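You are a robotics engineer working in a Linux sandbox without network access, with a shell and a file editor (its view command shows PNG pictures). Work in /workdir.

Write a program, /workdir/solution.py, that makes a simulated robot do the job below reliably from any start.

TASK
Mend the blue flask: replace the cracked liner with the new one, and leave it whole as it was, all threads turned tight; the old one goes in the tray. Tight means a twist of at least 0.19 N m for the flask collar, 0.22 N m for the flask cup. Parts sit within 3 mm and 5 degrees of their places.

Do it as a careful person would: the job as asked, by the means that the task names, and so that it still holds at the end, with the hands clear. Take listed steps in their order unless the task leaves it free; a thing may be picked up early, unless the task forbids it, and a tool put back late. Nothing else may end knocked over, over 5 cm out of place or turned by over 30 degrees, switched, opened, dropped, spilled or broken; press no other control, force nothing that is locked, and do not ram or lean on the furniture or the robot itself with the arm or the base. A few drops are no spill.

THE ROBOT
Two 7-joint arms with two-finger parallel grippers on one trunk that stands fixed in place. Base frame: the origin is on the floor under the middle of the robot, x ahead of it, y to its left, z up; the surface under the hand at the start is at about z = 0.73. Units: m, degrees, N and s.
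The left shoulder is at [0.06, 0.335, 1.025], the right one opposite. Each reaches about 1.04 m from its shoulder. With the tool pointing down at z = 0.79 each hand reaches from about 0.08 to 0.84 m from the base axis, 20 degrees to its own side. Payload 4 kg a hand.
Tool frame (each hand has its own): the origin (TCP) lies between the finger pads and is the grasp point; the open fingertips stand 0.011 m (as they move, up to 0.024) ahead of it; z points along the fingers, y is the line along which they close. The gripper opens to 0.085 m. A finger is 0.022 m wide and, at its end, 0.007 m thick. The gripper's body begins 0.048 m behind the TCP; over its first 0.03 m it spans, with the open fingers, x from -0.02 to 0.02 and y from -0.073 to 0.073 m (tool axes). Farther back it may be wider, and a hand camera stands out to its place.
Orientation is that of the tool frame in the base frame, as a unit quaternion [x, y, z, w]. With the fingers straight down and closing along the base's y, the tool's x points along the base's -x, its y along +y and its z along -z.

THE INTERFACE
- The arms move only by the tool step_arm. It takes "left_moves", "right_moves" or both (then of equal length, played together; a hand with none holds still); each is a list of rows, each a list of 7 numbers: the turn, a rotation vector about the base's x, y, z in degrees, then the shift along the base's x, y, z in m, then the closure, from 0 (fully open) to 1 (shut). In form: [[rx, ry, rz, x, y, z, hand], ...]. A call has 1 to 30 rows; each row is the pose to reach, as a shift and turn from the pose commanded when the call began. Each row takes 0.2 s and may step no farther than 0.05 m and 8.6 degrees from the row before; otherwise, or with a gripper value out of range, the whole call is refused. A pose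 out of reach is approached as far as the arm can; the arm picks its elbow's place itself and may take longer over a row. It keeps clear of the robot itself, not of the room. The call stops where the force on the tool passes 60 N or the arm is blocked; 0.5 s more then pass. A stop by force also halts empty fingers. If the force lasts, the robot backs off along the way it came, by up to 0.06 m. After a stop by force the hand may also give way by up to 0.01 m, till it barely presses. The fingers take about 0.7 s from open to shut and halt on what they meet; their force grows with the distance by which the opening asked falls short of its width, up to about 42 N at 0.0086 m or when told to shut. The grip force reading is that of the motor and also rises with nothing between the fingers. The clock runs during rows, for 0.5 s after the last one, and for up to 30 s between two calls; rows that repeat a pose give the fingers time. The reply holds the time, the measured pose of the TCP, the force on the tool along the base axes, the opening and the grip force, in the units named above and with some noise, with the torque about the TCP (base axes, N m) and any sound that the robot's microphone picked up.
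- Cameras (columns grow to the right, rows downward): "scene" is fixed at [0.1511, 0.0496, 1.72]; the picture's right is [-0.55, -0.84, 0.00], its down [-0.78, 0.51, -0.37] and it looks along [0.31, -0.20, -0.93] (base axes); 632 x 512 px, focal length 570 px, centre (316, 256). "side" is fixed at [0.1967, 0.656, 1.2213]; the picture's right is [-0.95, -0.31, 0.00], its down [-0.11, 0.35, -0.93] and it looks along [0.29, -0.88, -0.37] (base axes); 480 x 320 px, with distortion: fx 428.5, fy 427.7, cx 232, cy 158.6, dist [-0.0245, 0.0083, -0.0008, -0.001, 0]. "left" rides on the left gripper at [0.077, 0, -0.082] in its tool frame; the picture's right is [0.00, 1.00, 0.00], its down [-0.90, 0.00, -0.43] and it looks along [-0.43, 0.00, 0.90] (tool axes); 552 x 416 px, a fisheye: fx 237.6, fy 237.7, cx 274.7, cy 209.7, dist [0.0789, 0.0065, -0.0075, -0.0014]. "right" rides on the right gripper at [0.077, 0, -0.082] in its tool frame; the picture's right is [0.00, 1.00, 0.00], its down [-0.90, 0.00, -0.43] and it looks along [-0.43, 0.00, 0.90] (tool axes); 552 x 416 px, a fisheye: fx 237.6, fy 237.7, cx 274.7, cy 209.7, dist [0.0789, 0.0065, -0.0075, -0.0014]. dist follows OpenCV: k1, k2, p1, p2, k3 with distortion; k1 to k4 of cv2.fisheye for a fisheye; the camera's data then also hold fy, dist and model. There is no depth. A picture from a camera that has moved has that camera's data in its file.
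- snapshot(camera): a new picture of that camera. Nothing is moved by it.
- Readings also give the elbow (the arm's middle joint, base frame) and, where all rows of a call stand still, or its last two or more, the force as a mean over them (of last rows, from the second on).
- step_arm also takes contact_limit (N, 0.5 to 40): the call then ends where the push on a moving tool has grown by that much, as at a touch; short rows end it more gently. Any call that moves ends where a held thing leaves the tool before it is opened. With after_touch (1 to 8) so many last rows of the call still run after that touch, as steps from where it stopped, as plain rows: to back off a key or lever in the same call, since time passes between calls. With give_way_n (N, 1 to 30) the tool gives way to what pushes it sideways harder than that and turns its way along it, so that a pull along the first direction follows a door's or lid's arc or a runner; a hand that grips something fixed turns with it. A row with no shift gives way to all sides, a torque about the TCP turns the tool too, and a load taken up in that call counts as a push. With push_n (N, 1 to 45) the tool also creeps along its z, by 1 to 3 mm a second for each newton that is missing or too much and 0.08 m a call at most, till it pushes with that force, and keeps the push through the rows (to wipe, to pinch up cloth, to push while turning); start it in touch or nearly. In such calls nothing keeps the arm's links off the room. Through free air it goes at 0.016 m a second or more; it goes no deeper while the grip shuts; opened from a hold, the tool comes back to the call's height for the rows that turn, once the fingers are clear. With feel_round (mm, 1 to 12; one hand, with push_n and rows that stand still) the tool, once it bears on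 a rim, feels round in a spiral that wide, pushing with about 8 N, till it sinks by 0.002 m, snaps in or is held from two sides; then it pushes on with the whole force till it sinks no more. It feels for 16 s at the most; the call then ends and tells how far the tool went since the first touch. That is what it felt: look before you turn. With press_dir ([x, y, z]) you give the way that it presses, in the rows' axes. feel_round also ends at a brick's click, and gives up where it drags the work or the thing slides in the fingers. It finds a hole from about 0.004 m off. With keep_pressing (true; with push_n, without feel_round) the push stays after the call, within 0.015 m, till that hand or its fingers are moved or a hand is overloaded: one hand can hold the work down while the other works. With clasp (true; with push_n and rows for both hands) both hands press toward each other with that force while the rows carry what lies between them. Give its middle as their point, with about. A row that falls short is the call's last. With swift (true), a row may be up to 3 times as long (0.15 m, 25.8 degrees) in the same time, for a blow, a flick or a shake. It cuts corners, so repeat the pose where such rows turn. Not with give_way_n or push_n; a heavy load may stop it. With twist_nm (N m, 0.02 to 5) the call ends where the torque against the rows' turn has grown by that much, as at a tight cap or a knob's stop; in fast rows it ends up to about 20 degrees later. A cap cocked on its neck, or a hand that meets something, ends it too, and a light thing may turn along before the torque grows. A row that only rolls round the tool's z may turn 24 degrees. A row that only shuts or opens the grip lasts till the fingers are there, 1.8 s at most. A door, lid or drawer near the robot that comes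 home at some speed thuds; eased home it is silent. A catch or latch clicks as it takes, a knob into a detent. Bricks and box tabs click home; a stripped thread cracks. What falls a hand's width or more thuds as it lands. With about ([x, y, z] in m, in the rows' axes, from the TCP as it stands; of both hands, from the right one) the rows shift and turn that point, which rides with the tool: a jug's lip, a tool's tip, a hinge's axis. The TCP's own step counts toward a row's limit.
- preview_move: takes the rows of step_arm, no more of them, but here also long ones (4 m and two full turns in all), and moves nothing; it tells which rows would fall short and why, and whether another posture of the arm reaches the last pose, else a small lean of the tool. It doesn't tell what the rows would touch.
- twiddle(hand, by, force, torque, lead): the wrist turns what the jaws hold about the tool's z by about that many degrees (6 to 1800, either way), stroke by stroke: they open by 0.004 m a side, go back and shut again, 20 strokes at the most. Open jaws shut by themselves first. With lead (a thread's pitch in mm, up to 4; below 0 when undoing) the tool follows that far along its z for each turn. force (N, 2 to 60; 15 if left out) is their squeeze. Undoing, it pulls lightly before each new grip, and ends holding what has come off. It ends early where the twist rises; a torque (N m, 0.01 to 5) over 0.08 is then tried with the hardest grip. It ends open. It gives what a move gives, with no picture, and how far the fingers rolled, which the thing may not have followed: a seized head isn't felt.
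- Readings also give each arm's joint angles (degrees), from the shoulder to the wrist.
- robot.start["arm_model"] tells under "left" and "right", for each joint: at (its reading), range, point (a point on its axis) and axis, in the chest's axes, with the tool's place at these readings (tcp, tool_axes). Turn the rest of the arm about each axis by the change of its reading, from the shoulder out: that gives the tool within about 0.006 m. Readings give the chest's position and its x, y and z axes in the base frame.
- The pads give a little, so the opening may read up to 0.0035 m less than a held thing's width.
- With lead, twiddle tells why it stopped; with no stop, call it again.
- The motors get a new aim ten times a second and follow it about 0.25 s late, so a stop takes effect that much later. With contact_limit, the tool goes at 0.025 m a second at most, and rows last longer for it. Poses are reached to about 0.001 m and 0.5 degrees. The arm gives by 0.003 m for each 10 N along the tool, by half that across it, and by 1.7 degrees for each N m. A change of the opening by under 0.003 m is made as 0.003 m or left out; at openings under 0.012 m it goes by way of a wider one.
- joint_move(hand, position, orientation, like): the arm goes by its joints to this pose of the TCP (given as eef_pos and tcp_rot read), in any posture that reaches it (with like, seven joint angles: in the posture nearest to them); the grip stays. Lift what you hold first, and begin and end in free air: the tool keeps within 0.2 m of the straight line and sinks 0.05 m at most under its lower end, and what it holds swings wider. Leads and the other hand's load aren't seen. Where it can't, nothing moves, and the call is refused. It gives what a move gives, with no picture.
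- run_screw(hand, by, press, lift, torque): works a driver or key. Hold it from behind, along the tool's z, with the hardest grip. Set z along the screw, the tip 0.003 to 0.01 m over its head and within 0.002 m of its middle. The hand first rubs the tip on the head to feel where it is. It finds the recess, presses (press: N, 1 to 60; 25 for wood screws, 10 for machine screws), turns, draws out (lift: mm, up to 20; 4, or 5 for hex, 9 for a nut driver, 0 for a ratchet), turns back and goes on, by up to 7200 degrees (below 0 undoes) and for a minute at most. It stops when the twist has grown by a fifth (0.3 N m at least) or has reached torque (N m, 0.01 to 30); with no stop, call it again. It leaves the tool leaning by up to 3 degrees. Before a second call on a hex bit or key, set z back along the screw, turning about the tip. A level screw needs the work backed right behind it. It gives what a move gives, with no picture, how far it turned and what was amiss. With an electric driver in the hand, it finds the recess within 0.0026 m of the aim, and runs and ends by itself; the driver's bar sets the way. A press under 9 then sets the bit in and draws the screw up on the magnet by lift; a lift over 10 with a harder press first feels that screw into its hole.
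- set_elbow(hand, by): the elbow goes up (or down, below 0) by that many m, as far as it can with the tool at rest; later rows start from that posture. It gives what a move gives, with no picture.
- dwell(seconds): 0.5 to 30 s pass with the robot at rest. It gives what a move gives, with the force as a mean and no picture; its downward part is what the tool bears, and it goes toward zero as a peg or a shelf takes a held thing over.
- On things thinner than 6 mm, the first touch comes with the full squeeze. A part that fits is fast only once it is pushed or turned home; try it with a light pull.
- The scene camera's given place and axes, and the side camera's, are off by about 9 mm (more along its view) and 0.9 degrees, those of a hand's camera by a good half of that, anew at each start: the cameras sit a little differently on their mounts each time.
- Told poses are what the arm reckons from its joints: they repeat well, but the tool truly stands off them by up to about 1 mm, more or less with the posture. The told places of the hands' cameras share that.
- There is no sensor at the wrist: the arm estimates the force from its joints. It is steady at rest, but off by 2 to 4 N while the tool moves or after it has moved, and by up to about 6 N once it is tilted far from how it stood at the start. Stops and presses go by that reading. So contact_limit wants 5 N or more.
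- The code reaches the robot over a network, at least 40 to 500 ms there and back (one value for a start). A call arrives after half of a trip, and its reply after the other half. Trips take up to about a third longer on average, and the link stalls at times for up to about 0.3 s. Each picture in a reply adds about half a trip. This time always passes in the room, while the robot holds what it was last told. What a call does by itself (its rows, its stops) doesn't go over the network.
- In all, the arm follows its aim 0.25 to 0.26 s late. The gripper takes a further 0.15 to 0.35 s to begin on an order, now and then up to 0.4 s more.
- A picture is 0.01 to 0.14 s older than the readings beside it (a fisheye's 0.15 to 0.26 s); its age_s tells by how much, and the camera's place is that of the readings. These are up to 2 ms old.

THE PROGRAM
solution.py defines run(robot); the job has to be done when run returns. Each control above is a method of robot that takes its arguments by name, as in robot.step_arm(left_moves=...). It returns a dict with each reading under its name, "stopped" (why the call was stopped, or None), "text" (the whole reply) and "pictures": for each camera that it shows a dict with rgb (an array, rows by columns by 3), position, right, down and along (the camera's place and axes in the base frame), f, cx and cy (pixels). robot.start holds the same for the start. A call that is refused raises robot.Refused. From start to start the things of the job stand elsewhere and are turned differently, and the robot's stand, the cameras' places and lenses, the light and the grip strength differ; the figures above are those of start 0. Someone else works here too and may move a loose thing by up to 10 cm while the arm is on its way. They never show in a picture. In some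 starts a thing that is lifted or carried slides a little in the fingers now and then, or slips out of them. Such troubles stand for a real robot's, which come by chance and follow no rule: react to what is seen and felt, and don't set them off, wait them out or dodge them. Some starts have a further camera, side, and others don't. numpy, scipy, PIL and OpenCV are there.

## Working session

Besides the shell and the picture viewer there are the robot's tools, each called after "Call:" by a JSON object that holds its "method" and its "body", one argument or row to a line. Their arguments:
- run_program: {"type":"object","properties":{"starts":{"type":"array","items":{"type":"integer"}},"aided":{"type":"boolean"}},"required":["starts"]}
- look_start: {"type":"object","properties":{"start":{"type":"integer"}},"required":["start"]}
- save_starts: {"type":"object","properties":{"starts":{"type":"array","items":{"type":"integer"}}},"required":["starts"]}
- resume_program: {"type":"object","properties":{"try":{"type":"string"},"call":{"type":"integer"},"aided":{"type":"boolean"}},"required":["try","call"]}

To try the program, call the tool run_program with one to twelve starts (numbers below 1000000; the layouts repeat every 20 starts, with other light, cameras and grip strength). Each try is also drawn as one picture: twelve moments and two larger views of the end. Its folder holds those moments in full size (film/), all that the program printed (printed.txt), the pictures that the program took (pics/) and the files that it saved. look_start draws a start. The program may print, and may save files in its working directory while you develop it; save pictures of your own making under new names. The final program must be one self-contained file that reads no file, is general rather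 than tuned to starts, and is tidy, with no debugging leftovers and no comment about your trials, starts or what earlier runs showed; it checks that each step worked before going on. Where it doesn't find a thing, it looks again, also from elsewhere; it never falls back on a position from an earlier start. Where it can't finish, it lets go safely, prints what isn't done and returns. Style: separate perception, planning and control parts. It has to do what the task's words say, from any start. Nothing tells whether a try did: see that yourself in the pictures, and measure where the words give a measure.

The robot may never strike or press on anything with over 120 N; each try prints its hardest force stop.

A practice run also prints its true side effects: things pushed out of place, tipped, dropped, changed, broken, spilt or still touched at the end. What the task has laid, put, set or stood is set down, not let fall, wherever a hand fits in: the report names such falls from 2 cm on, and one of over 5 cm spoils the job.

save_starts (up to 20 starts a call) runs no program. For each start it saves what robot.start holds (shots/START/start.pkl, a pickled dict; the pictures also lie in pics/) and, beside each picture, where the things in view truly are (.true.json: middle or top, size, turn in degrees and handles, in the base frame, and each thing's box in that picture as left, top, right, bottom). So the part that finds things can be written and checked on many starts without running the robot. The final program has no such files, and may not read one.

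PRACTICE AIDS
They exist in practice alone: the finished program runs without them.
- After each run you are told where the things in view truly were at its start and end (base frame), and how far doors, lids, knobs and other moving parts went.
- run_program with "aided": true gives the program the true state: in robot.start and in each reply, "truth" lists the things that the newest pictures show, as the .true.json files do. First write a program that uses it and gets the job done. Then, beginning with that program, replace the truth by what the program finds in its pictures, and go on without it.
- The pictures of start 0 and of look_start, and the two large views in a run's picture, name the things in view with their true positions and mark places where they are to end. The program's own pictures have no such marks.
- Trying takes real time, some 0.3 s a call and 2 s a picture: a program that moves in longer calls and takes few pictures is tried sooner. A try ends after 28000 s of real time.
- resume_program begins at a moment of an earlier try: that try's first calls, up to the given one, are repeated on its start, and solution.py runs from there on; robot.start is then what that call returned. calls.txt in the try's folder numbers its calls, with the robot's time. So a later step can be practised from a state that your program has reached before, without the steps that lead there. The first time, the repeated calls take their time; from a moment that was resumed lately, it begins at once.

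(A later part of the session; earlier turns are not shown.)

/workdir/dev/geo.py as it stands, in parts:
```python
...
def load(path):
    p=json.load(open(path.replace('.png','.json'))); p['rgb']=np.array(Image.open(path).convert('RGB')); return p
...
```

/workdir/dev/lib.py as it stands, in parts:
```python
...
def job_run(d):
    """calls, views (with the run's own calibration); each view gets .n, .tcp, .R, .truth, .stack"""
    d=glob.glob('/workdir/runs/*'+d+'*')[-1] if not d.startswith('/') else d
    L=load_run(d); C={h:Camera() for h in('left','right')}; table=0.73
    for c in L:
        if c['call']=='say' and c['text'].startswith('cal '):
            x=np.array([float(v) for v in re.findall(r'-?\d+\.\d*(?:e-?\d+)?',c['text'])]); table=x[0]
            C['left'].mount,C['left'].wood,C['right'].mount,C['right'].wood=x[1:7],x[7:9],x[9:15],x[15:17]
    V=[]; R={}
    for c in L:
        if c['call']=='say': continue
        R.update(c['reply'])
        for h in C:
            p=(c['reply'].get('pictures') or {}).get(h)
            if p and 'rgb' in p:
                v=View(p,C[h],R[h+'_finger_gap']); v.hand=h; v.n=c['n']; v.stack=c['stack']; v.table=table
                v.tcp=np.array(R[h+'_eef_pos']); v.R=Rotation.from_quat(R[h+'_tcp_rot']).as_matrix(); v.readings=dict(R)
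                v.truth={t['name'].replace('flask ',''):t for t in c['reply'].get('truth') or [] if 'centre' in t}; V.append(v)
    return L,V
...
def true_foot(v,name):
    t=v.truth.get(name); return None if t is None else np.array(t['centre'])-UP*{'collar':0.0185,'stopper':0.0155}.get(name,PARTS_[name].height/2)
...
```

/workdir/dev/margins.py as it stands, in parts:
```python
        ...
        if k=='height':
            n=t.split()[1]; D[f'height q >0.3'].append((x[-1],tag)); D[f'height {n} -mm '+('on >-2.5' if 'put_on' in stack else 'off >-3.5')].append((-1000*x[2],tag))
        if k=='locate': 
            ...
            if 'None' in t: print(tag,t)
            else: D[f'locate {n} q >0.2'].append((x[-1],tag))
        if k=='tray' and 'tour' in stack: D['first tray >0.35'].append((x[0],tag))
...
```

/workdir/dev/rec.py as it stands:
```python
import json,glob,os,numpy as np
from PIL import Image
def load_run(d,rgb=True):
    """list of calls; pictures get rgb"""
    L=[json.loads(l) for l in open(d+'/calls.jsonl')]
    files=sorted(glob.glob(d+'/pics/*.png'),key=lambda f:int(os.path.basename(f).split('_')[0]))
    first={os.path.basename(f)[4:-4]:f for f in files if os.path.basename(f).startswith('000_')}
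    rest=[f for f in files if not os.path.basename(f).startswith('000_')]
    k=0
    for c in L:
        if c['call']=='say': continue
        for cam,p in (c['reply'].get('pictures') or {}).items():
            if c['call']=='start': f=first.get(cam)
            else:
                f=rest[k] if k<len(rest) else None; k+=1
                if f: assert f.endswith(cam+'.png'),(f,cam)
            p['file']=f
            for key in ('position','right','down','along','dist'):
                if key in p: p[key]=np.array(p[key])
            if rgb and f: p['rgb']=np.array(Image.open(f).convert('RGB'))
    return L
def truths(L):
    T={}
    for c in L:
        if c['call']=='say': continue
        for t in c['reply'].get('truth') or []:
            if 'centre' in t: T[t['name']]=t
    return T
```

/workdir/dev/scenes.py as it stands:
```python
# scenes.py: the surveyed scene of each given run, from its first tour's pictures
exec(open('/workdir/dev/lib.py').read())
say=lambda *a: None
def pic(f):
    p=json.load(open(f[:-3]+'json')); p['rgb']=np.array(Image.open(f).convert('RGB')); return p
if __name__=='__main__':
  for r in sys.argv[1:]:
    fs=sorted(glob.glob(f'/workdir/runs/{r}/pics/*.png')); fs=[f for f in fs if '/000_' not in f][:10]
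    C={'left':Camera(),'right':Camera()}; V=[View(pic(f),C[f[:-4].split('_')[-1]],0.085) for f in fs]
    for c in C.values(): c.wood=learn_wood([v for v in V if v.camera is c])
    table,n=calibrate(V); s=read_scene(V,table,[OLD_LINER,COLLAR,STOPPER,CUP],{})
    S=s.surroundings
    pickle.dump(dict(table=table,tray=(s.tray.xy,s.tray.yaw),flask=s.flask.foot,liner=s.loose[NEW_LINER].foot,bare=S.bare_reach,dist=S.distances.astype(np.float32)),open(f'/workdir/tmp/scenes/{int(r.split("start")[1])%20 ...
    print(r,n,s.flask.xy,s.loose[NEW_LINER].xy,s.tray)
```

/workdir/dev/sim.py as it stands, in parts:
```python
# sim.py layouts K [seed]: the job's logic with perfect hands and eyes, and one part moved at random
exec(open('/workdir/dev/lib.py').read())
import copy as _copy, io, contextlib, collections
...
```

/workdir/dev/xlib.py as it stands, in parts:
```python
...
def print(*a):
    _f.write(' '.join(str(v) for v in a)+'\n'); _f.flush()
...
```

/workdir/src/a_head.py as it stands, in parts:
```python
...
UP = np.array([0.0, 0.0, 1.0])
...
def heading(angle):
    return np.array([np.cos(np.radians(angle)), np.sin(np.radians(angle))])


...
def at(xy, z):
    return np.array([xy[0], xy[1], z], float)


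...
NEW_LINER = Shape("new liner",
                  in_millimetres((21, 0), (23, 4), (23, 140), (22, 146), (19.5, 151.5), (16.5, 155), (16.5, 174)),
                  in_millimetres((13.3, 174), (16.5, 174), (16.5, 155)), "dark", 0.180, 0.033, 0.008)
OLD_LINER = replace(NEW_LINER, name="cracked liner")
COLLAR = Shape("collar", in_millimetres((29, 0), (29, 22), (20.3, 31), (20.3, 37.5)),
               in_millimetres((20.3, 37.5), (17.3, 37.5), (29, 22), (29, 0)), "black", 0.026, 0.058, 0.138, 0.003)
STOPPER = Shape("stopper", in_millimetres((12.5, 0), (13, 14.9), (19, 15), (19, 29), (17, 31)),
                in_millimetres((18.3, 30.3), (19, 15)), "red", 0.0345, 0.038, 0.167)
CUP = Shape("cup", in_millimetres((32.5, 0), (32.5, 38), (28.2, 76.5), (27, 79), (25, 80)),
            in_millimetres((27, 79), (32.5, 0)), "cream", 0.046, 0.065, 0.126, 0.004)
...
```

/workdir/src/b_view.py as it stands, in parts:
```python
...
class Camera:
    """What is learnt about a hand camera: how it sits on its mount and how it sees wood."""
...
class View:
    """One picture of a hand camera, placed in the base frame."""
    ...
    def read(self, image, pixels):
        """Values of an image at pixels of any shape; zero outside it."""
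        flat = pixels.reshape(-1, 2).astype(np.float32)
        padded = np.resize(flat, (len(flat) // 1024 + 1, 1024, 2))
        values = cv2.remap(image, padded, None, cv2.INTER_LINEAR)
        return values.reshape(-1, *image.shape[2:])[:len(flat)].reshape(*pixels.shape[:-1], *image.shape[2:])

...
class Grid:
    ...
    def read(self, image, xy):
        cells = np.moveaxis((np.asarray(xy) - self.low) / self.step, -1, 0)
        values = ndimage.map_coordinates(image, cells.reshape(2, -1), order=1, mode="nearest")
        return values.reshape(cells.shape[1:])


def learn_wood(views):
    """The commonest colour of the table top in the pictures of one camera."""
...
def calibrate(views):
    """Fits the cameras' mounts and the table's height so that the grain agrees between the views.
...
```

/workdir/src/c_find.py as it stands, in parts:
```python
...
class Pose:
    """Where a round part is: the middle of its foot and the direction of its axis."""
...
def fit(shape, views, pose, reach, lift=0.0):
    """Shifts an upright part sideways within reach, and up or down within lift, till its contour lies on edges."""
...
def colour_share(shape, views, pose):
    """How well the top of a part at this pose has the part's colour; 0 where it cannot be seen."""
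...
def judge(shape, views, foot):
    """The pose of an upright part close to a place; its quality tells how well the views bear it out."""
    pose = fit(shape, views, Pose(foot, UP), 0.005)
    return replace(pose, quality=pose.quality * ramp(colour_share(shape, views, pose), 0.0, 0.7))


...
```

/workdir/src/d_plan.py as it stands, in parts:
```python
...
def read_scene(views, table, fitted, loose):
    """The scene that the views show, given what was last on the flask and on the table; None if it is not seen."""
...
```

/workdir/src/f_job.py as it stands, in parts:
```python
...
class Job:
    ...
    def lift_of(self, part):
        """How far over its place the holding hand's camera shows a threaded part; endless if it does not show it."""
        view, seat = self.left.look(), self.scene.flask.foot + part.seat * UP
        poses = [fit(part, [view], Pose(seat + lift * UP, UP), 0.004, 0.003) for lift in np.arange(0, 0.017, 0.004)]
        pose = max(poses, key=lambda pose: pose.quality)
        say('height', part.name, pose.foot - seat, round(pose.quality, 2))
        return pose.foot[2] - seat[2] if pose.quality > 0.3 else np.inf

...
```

View /workdir/tmp/m.png

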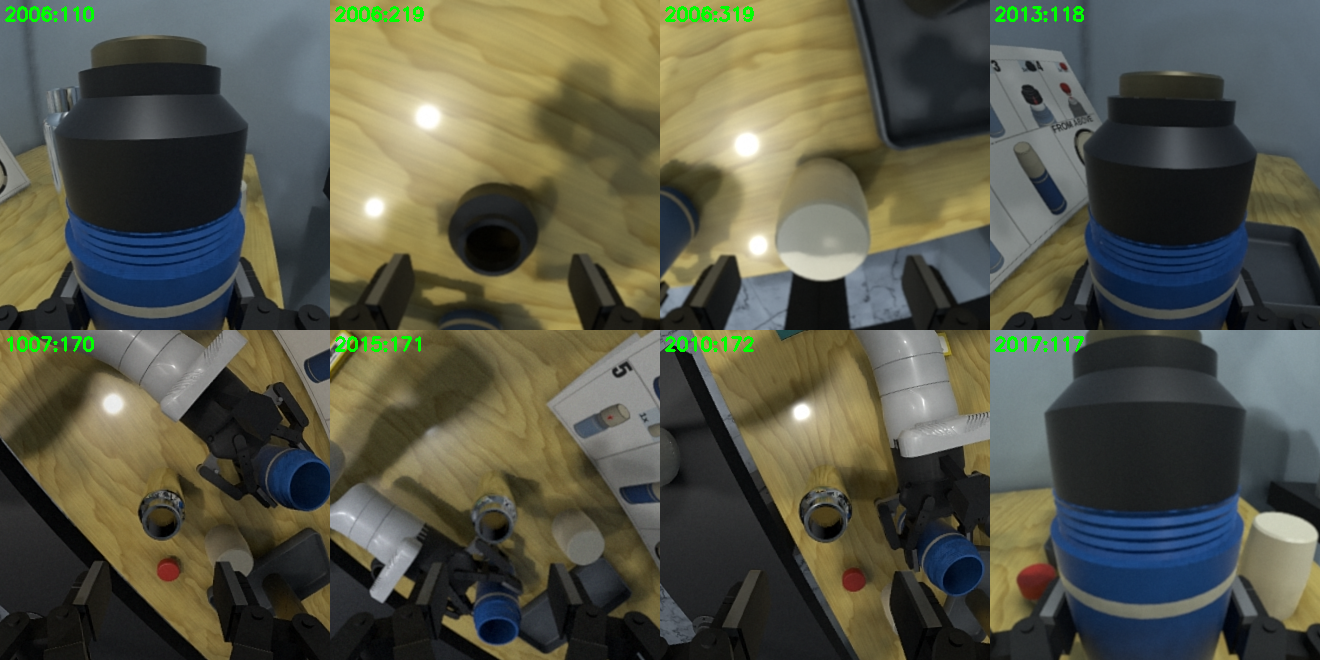

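```bash
cd /workdir && export OMP_NUM_THREADS=1 OPENBLAS_NUM_THREADS=1; sed -i "s/D\[f'height q >0.3'\]/D[f'height q >0.3 {n} {stack[1]} {stack[2]}']/; s/D\[f'locate {n} q >0.2'\]/D[f'locate {n} q >0.2 {\"close\" if \"True\" in t else \"high\"}']/" dev/margins.py; python dev/margins.py 026 027 028 036 037 040_start1000 042 2>&1 | grep -E "(height|locate).* q >" | cut -c1-170; python dev/show.py 042_start2006 0 400 | grep -E "height|cal |side" | cut -c1-200; python dev/show.py 042_start2013 0 400 | grep -E "height" | cut -c1-200
```

```text
height q >0.3 collar put_on lift_of n=  38 low 0.35(042_2013:272) 0.38(026_222:259) 0.39(028_236:330) med 0.43 max 0.46
height q >0.3 collar put_on seat n=   5 low 0.23(028_245:251) 0.23(042_2008:209) 0.28(037_304:278) med 0.28 max 0.35
height q >0.3 collar take_off lift_of n=  43 low 0.26(042_2006:110) 0.33(042_2013:118) 0.4(026_220:91) med 0.43 max 0.48
height q >0.3 cup put_on lift_of n=  38 low 0.49(026_225:327) 0.5(026_224:334) 0.5(040_1000:310) med 0.58 max 0.65
height q >0.3 cup put_on seat    n=   2 low 0.56(037_317:352) 0.6(042_2016:288) med 0.6 max 0.6
height q >0.3 cup take_off lift_of n=  44 low 0.49(042_2012:37) 0.5(026_225:46) 0.51(026_220:37) med 0.57 max 0.62
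locate collar q >0.2 close       n=  47 low 0.26(028_249:204) 0.26(042_2006:219) 0.29(026_221:177) med 0.42 max 0.52
locate collar q >0.2 high        n=  48 low 0.4(028_247:194) 0.41(028_249:202) 0.41(037_311:262) med 0.47 max 0.56
locate cracked q >0.2 close      n=  41 low 0.29(026_221:301) 0.3(037_317:427) 0.3(042_2006:371) med 0.4 max 0.47
locate cracked q >0.2 high       n=  41 low 0.3(042_2006:369) 0.33(037_317:390) 0.34(026_221:299) med 0.41 max 0.48
locate cup q >0.2 close          n=  45 low 0.29(042_2006:319) 0.3(026_228:342) 0.32(037_318:337) med 0.41 max 0.46
locate cup q >0.2 high           n=  45 low 0.5(028_232:345) 0.5(028_236:388) 0.51(028_247:334) med 0.57 max 0.62
locate new q >0.2 close          n=  78 low 0.26(026_229:154) 0.27(026_221:153) 0.27(037_317:179) med 0.38 max 0.53
locate new q >0.2 high           n=  78 low 0.22(037_317:177) 0.23(027_234:291) 0.24(026_230:214) med 0.38 max 0.57
locate stopper q >0.2 close      n=  48 low 0.33(042_2006:296) 0.37(037_317:317) 0.4(026_221:234) med 0.49 max 0.66
locate stopper q >0.2 high       n=  49 low 0.57(026_224:266) 0.58(026_220:230) 0.58(028_232:320) med 0.63 max 0.69
18 25s cal 0.7322262832964219 [-0.4627 -0.2549  0.5574  0.0049 -0.0018  0.0021] [0.0804 0.4952] [ 0.3396 -0.1551  0.0546  0.003   0.0002  0.0023] [0.0888 0.4759]
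42 74s side [-0.0003 -0.0037  0.    ] 0.38
44 76s side [-0.0003  0.0003  0.    ] 0.38
55 93s height cup [-0.0004 -0.005  -0.0025] 0.6
110 204s height collar [ 0.     -0.0021 -0.0021] 0.26
283 511s height collar [-0.0005  0.0002 -0.0003] 0.46
365 650s height cup [-0.0004  0.0018  0.0005] 0.61
63 108s height cup [ 0.0002 -0.0001 -0.0001] 0.54
118 228s height collar [ 0.     -0.001  -0.0008] 0.33
272 545s height collar [-0.0005 -0.0002 -0.0005] 0.35
352 695s height cup [-0.0002  0.0012  0.0001] 0.56
```

```bash
cd /workdir && export OMP_NUM_THREADS=1 OPENBLAS_NUM_THREADS=1; cat > dev/t45.py <<'E'
# scores of true parts (edges, colour) in the locate views, of empty places in them, and of collar heights
exec(open('/workdir/dev/lib.py').read())
say=lambda *a: None
R=[]; H=[]; rng=np.random.default_rng(0)
for d in sys.argv[2:]:
    L,V=job_run(d); loc={}; flask={}; fx=None; fitted=None
    for c in L:
        if c['call']=='say':
            t=c['text']
            if t.startswith('locate '): loc[c['n']]=([k for k in PARTS_ if t[7:].startswith(k)][0],'True' in t)
            if t.startswith('flask '):
                x=[float(v) for v in re.findall(r'-?\d+\.\d*(?:e-?\d+)?',t)]; flask[c['n']]=(eval(t[6:t.index(']')+1]),(np.array(x[:2])+x[2:4])/2)
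    for v in V:
        if v.n in loc:
            name,close=loc[v.n]; P=PARTS_[name]; f=true_foot(v,name)
            if f is None: continue
            f[2]+=v.table-0.73
            p=fit(P,[v],Pose(f,UP),0.005); R.append((name,close,1,p.quality,colour_share(P,[v],p),d,v.n))
            for _ in range(2):
                g=f+at(rng.uniform(0.012,0.07)*heading(rng.uniform(0,360)),0); p=fit(P,[v],Pose(g,UP),0.005); R.append((name,close,0,p.quality,colour_share(P,[v],p),d,v.n))
        if v.hand=='left' and v.n in flask and 'cup' not in flask[v.n][0]:
            fitted,xy=flask[v.n]
            for P in (COLLAR,CUP):
                seat=at(xy,v.table+P.seat); out=[]
                for reach in(0.004,0.007):
                    p=max([fit(P,[v],Pose(seat+l*UP,UP),reach,0.003) for l in np.arange(0,0.017,0.004)],key=lambda p:p.quality); out+=[p.quality,p.foot[2]-seat[2]]
                H.append((P.name,P.name in fitted,*out,d,v.n))
    del L,V
pickle.dump((R,H),open(sys.argv[1],'wb'))
E
(timeout 570 python dev/t45.py tmp/q1.pkl $(ls runs | grep -E '^042') > tmp/a.txt 2>&1 & timeout 570 python dev/t45.py tmp/q2.pkl 037_start317 027_start234 026_start230 026_start221 026_start229 028_start249 026_start228 026_start222 028_start236 > tmp/b.txt 2>&1; wait); cat tmp/a.txt tmp/b.txt | tail; python - <<'E'
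import pickle,numpy as np
R=[];H=[]
for f in('q1','q2'):
    a,b=pickle.load(open(f'/workdir/tmp/{f}.pkl','rb')); R+=a; H+=b
ramp=lambda v,a,b:np.clip((v-a)/(b-a),0,1)
for n in sorted({r[0] for r in R}):
  for cl in(False,True):
    t=np.array([r[3:5] for r in R if r[:3]==(n,cl,1)]); f=np.array([r[3:5] for r in R if r[:3]==(n,cl,0)])
    q=lambda a,h:a[:,0]*ramp(a[:,1],0,h)
    print(f'{n:14s}','close' if cl else 'high ',len(t),'true edge min %.2f colour min %.2f q min %.2f (0.4: %.2f) | false edge max %.2f q max %.2f (0.4: %.2f)'%(t[:,0].min(),t[:,1].min(),q(t,.7).min(),q(t,.4).min(),f[:,0].max(),q(f,.7).max(),q(f,.4).max()))
for n in('collar','cup'):
  for on in(True,False):
    a=np.array([h[2:6] for h in H if h[:2]==(n,on)])
    if len(a): print(n,on,len(a),'reach4 q',np.percentile(a[:,0],[0,5,50,95,100]).round(2),'lift',(1000*np.percentile(a[:,1],[0,100])).round(1),'reach7 q',np.percentile(a[:,2],[0,5,50,95,100]).round(2),'lift',(1000*np.percentile(a[:,3],[0,100])).round(1))
E
```

```text
collar         high  23 true edge min 0.41 colour min 0.94 q min 0.41 (0.4: 0.41) | false edge max 0.21 q max 0.11 (0.4: 0.19)
collar         close 23 true edge min 0.26 colour min 0.82 q min 0.26 (0.4: 0.26) | false edge max 0.13 q max 0.12 (0.4: 0.13)
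cracked liner  high  21 true edge min 0.30 colour min 0.97 q min 0.30 (0.4: 0.30) | false edge max 0.17 q max 0.17 (0.4: 0.17)
cracked liner  close 21 true edge min 0.29 colour min 0.92 q min 0.29 (0.4: 0.29) | false edge max 0.16 q max 0.13 (0.4: 0.16)
cup            high  23 true edge min 0.50 colour min 1.00 q min 0.50 (0.4: 0.50) | false edge max 0.24 q max 0.19 (0.4: 0.24)
cup            close 23 true edge min 0.29 colour min 0.97 q min 0.29 (0.4: 0.29) | false edge max 0.14 q max 0.14 (0.4: 0.14)
new liner      high  39 true edge min 0.30 colour min 0.45 q min 0.22 (0.4: 0.30) | false edge max 0.24 q max 0.22 (0.4: 0.24)
new liner      close 39 true edge min 0.26 colour min 0.65 q min 0.26 (0.4: 0.26) | false edge max 0.25 q max 0.24 (0.4: 0.25)
stopper        high  22 true edge min 0.60 colour min 1.00 q min 0.60 (0.4: 0.60) | false edge max 0.28 q max 0.26 (0.4: 0.28)
stopper        close 22 true edge min 0.34 colour min 0.66 q min 0.34 (0.4: 0.34) | false edge max 0.18 q max 0.18 (0.4: 0.18)
collar True 86 reach4 q [0.23 0.34 0.44 0.47 0.48] lift [-3.2  7.9] reach7 q [0.33 0.38 0.43 0.45 0.47] lift [-3.2  7.9]
collar False 67 reach4 q [0.16 0.18 0.2  0.25 0.27] lift [-2.9 13.2] reach7 q [0.15 0.18 0.22 0.27 0.27] lift [-2.7 12.9]
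cup False 153 reach4 q [0.22 0.24 0.28 0.38 0.43] lift [-3.2 15.1] reach7 q [0.23 0.24 0.3  0.39 0.42] lift [-3.4 16.4]
```

```bash
cd /workdir && export OMP_NUM_THREADS=1 OPENBLAS_NUM_THREADS=1; python - <<'E'
def sub(f,a,b):
    s=open(f).read(); assert s.count(a)==1,(f,a,s.count(a)); open(f,'w').write(s.replace(a,b))
sub('src/f_job.py','Pose(seat + lift * UP, UP), 0.004, 0.003)','Pose(seat + lift * UP, UP), 0.007, 0.003)')
sub('src/c_find.py','ramp(colour_share(shape, views, pose), 0.0, 0.7))','ramp(colour_share(shape, views, pose), 0.0, 0.55))')
E
cat > dev/t46.py <<'E'
__name__='x'; exec(open('/workdir/dev/scenes.py').read())
for r in sys.argv[1:]:
    fs=sorted(glob.glob(f'/workdir/runs/{r}/pics/*.png')); fs=[f for f in fs if '/000_' not in f][:10]
    C={'left':Camera(),'right':Camera()}; V=[View(pic(f),C[f[:-4].split('_')[-1]],0.085) for f in fs]
    for c in C.values(): c.wood=learn_wood([v for v in V if v.camera is c])
    table,n=calibrate(V); log=[]; say=lambda *a: log.append(a)
    s=read_scene(V,table,[OLD_LINER,COLLAR,STOPPER,CUP],{})
    d=pickle.load(open(f'/workdir/tmp/scenes/{int(r.split("start")[1])%20:02d}.pkl','rb'))
    q=lambda k:[round(float(x[0]),2) for a in log if a[0]=='find' and a[1]==k for x in a[2]]
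    print(r[9:],n,'%.1f'%(1000*table-730),'flask %.1f'%(1000*np.linalg.norm(s.flask.xy-d['flask'][:2])),q('flask'),'liner %.1f'%(1000*np.linalg.norm(s.loose[NEW_LINER].xy-d['liner'][:2])),q('new liner'),flush=True)
E
(timeout 570 python dev/t46.py $(ls runs | grep -E '^034|^042') > tmp/a.txt 2>&1 & timeout 570 python dev/t46.py $(ls runs | grep -E '^035|^039') > tmp/b.txt 2>&1; wait); paste tmp/a.txt tmp/b.txt | cut -c1-170
```

```text
300 1773 -0.3 flask 1.2 [0.5] liner 0.4 [0.38]	312 1489 0.5 flask 1.5 [0.53] liner 0.8 [0.36, 0.16]
301 1556 -0.2 flask 1.0 [0.5] liner 0.7 [0.36]	313 1430 0.5 flask 1.8 [0.51] liner 1.1 [0.33]
302 1465 0.4 flask 1.1 [0.47] liner 1.5 [0.34, 0.13]	314 1684 0.5 flask 1.3 [0.5] liner 1.8 [0.29]
303 1576 0.4 flask 0.8 [0.54] liner 0.7 [0.32]	315 1710 0.4 flask 2.8 [0.53] liner 2.6 [0.39]
304 1851 1.1 flask 0.8 [0.51] liner 0.8 [0.32]	316 1595 1.3 flask 2.3 [0.5] liner 1.5 [0.33]
305 970 1.5 flask 1.4 [0.47] liner 1.0 [0.34, 0.14]	317 1418 2.0 flask 1.8 [0.47] liner 1.4 [0.36]
306 2057 1.4 flask 1.6 [0.49] liner 3.4 [0.36]	318 1788 0.0 flask 0.7 [0.5] liner 0.4 [0.35]
307 1201 1.1 flask 1.6 [0.49] liner 2.6 [0.36]	319 1290 0.0 flask 1.0 [0.48] liner 2.3 [0.36]
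308 1795 1.1 flask 1.0 [0.52] liner 1.3 [0.38]	4021 1653 0.9 flask 0.5 [0.53] liner 1.1 [0.37]
309 1666 1.0 flask 0.7 [0.52] liner 1.1 [0.36]	51704 1623 0.9 flask 0.6 [0.5] liner 0.8 [0.31]
310 2032 0.5 flask 0.6 [0.52] liner 0.3 [0.36]	77712 1440 -0.9 flask 2.8 [0.48] liner 1.4 [0.38, 0.15]
311 1495 0.4 flask 0.9 [0.48] liner 1.4 [0.35]	903417 1633 1.2 flask 1.0 [0.5] liner 1.3 [0.39]
1007 1252 1.3 flask 0.0 [0.48] liner 0.3 [0.35]	1000 1676 -0.6 flask 0.0 [0.51] liner 0.0 [0.38]
2001 1613 0.8 flask 0.6 [0.54] liner 0.7 [0.38]	1001 1549 1.2 flask 0.0 [0.53] liner 0.0 [0.37]
2002 1583 1.4 flask 0.8 [0.47] liner 0.1 [0.35]	1002 1381 0.7 flask 0.0 [0.47] liner 0.0 [0.34, 0.13]
2004 1787 0.3 flask 1.2 [0.5] liner 1.4 [0.3]	1003 1698 -0.2 flask 0.0 [0.53] liner 0.0 [0.33]
2006 1917 2.2 flask 0.4 [0.46] liner 2.5 [0.34]	1004 1651 -0.6 flask 0.0 [0.51] liner 0.0 [0.31]
2008 1789 0.1 flask 2.3 [0.52] liner 2.9 [0.38]	1005 1019 -0.1 flask 0.0 [0.48] liner 0.0 [0.34]
2010 2012 1.2 flask 1.4 [0.51] liner 1.7 [0.34]	1006 1818 0.7 flask 0.0 [0.49] liner 0.0 [0.35]
2012 1411 0.9 flask 2.0 [0.51] liner 0.9 [0.36, 0.15]	1007 1257 1.5 flask 0.0 [0.49] liner 0.0 [0.36]
2013 1447 0.7 flask 1.8 [0.52] liner 1.1 [0.33]	555502 1444 0.7 flask 1.4 [0.47] liner 0.9 [0.33]
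2015 1519 0.8 flask 0.9 [0.49] liner 1.1 [0.36]	62014 1690 0.5 flask 0.9 [0.51] liner 1.1 [0.3]
2016 1531 1.0 flask 1.4 [0.49] liner 0.8 [0.33]	62018 1894 -0.6 flask 1.6 [0.49] liner 0.3 [0.36]
2017 1424 -0.4 flask 1.7 [0.49] liner 1.1 [0.38]	730019 1300 1.7 flask 1.0 [0.52] liner 0.7 [0.36]
```

```bash
cd /workdir && export OMP_NUM_THREADS=1 OPENBLAS_NUM_THREADS=1; python dev/final.py && cp solution.py tmp/final_v4.py && cp -r src tmp/src_v8 && python -c "import solution" && diff tmp/final_v2.py solution.py | grep '^>' | cut -c1-130 | head -120 | grep -E '"""|#' ; python dev/sim.py 'range(0,20)' 3 5 | cut -c1-300
```

```text
1825 lines
>         """This view less the pixels that a held part covers."""
>         """Unit vectors all round the axis."""
>     """The dull rectangle of the tray's size with wood round it.
>     """
> MARGIN, LEAST_MARGIN = 0.006, 0.001     # round a gripping hand
>         """Of a part that is only moved out of the way: the brittle liners are kept close to the table."""
>     """Cost, arm and lean for each arm that can pick a loose part up, cheapest first."""
>     """Cost and arm for moving a loose part to a place with one of these grips; None if it can't be done."""
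>     """A move (part, arm, place) of a part that hems another in, after which the work can be planned; None if none."""
>         """Takes a part away that hems another in or, if that does not help, lets the hands pass closer to things."""
[(('collar', 'direct'), 53), (('collar', 'replan'), 7), (('cup', 'direct'), 60), (('new liner', 'direct'), 60), (('stopper', 'direct'), 55), (('stopper', 'replan'), 5)]
```

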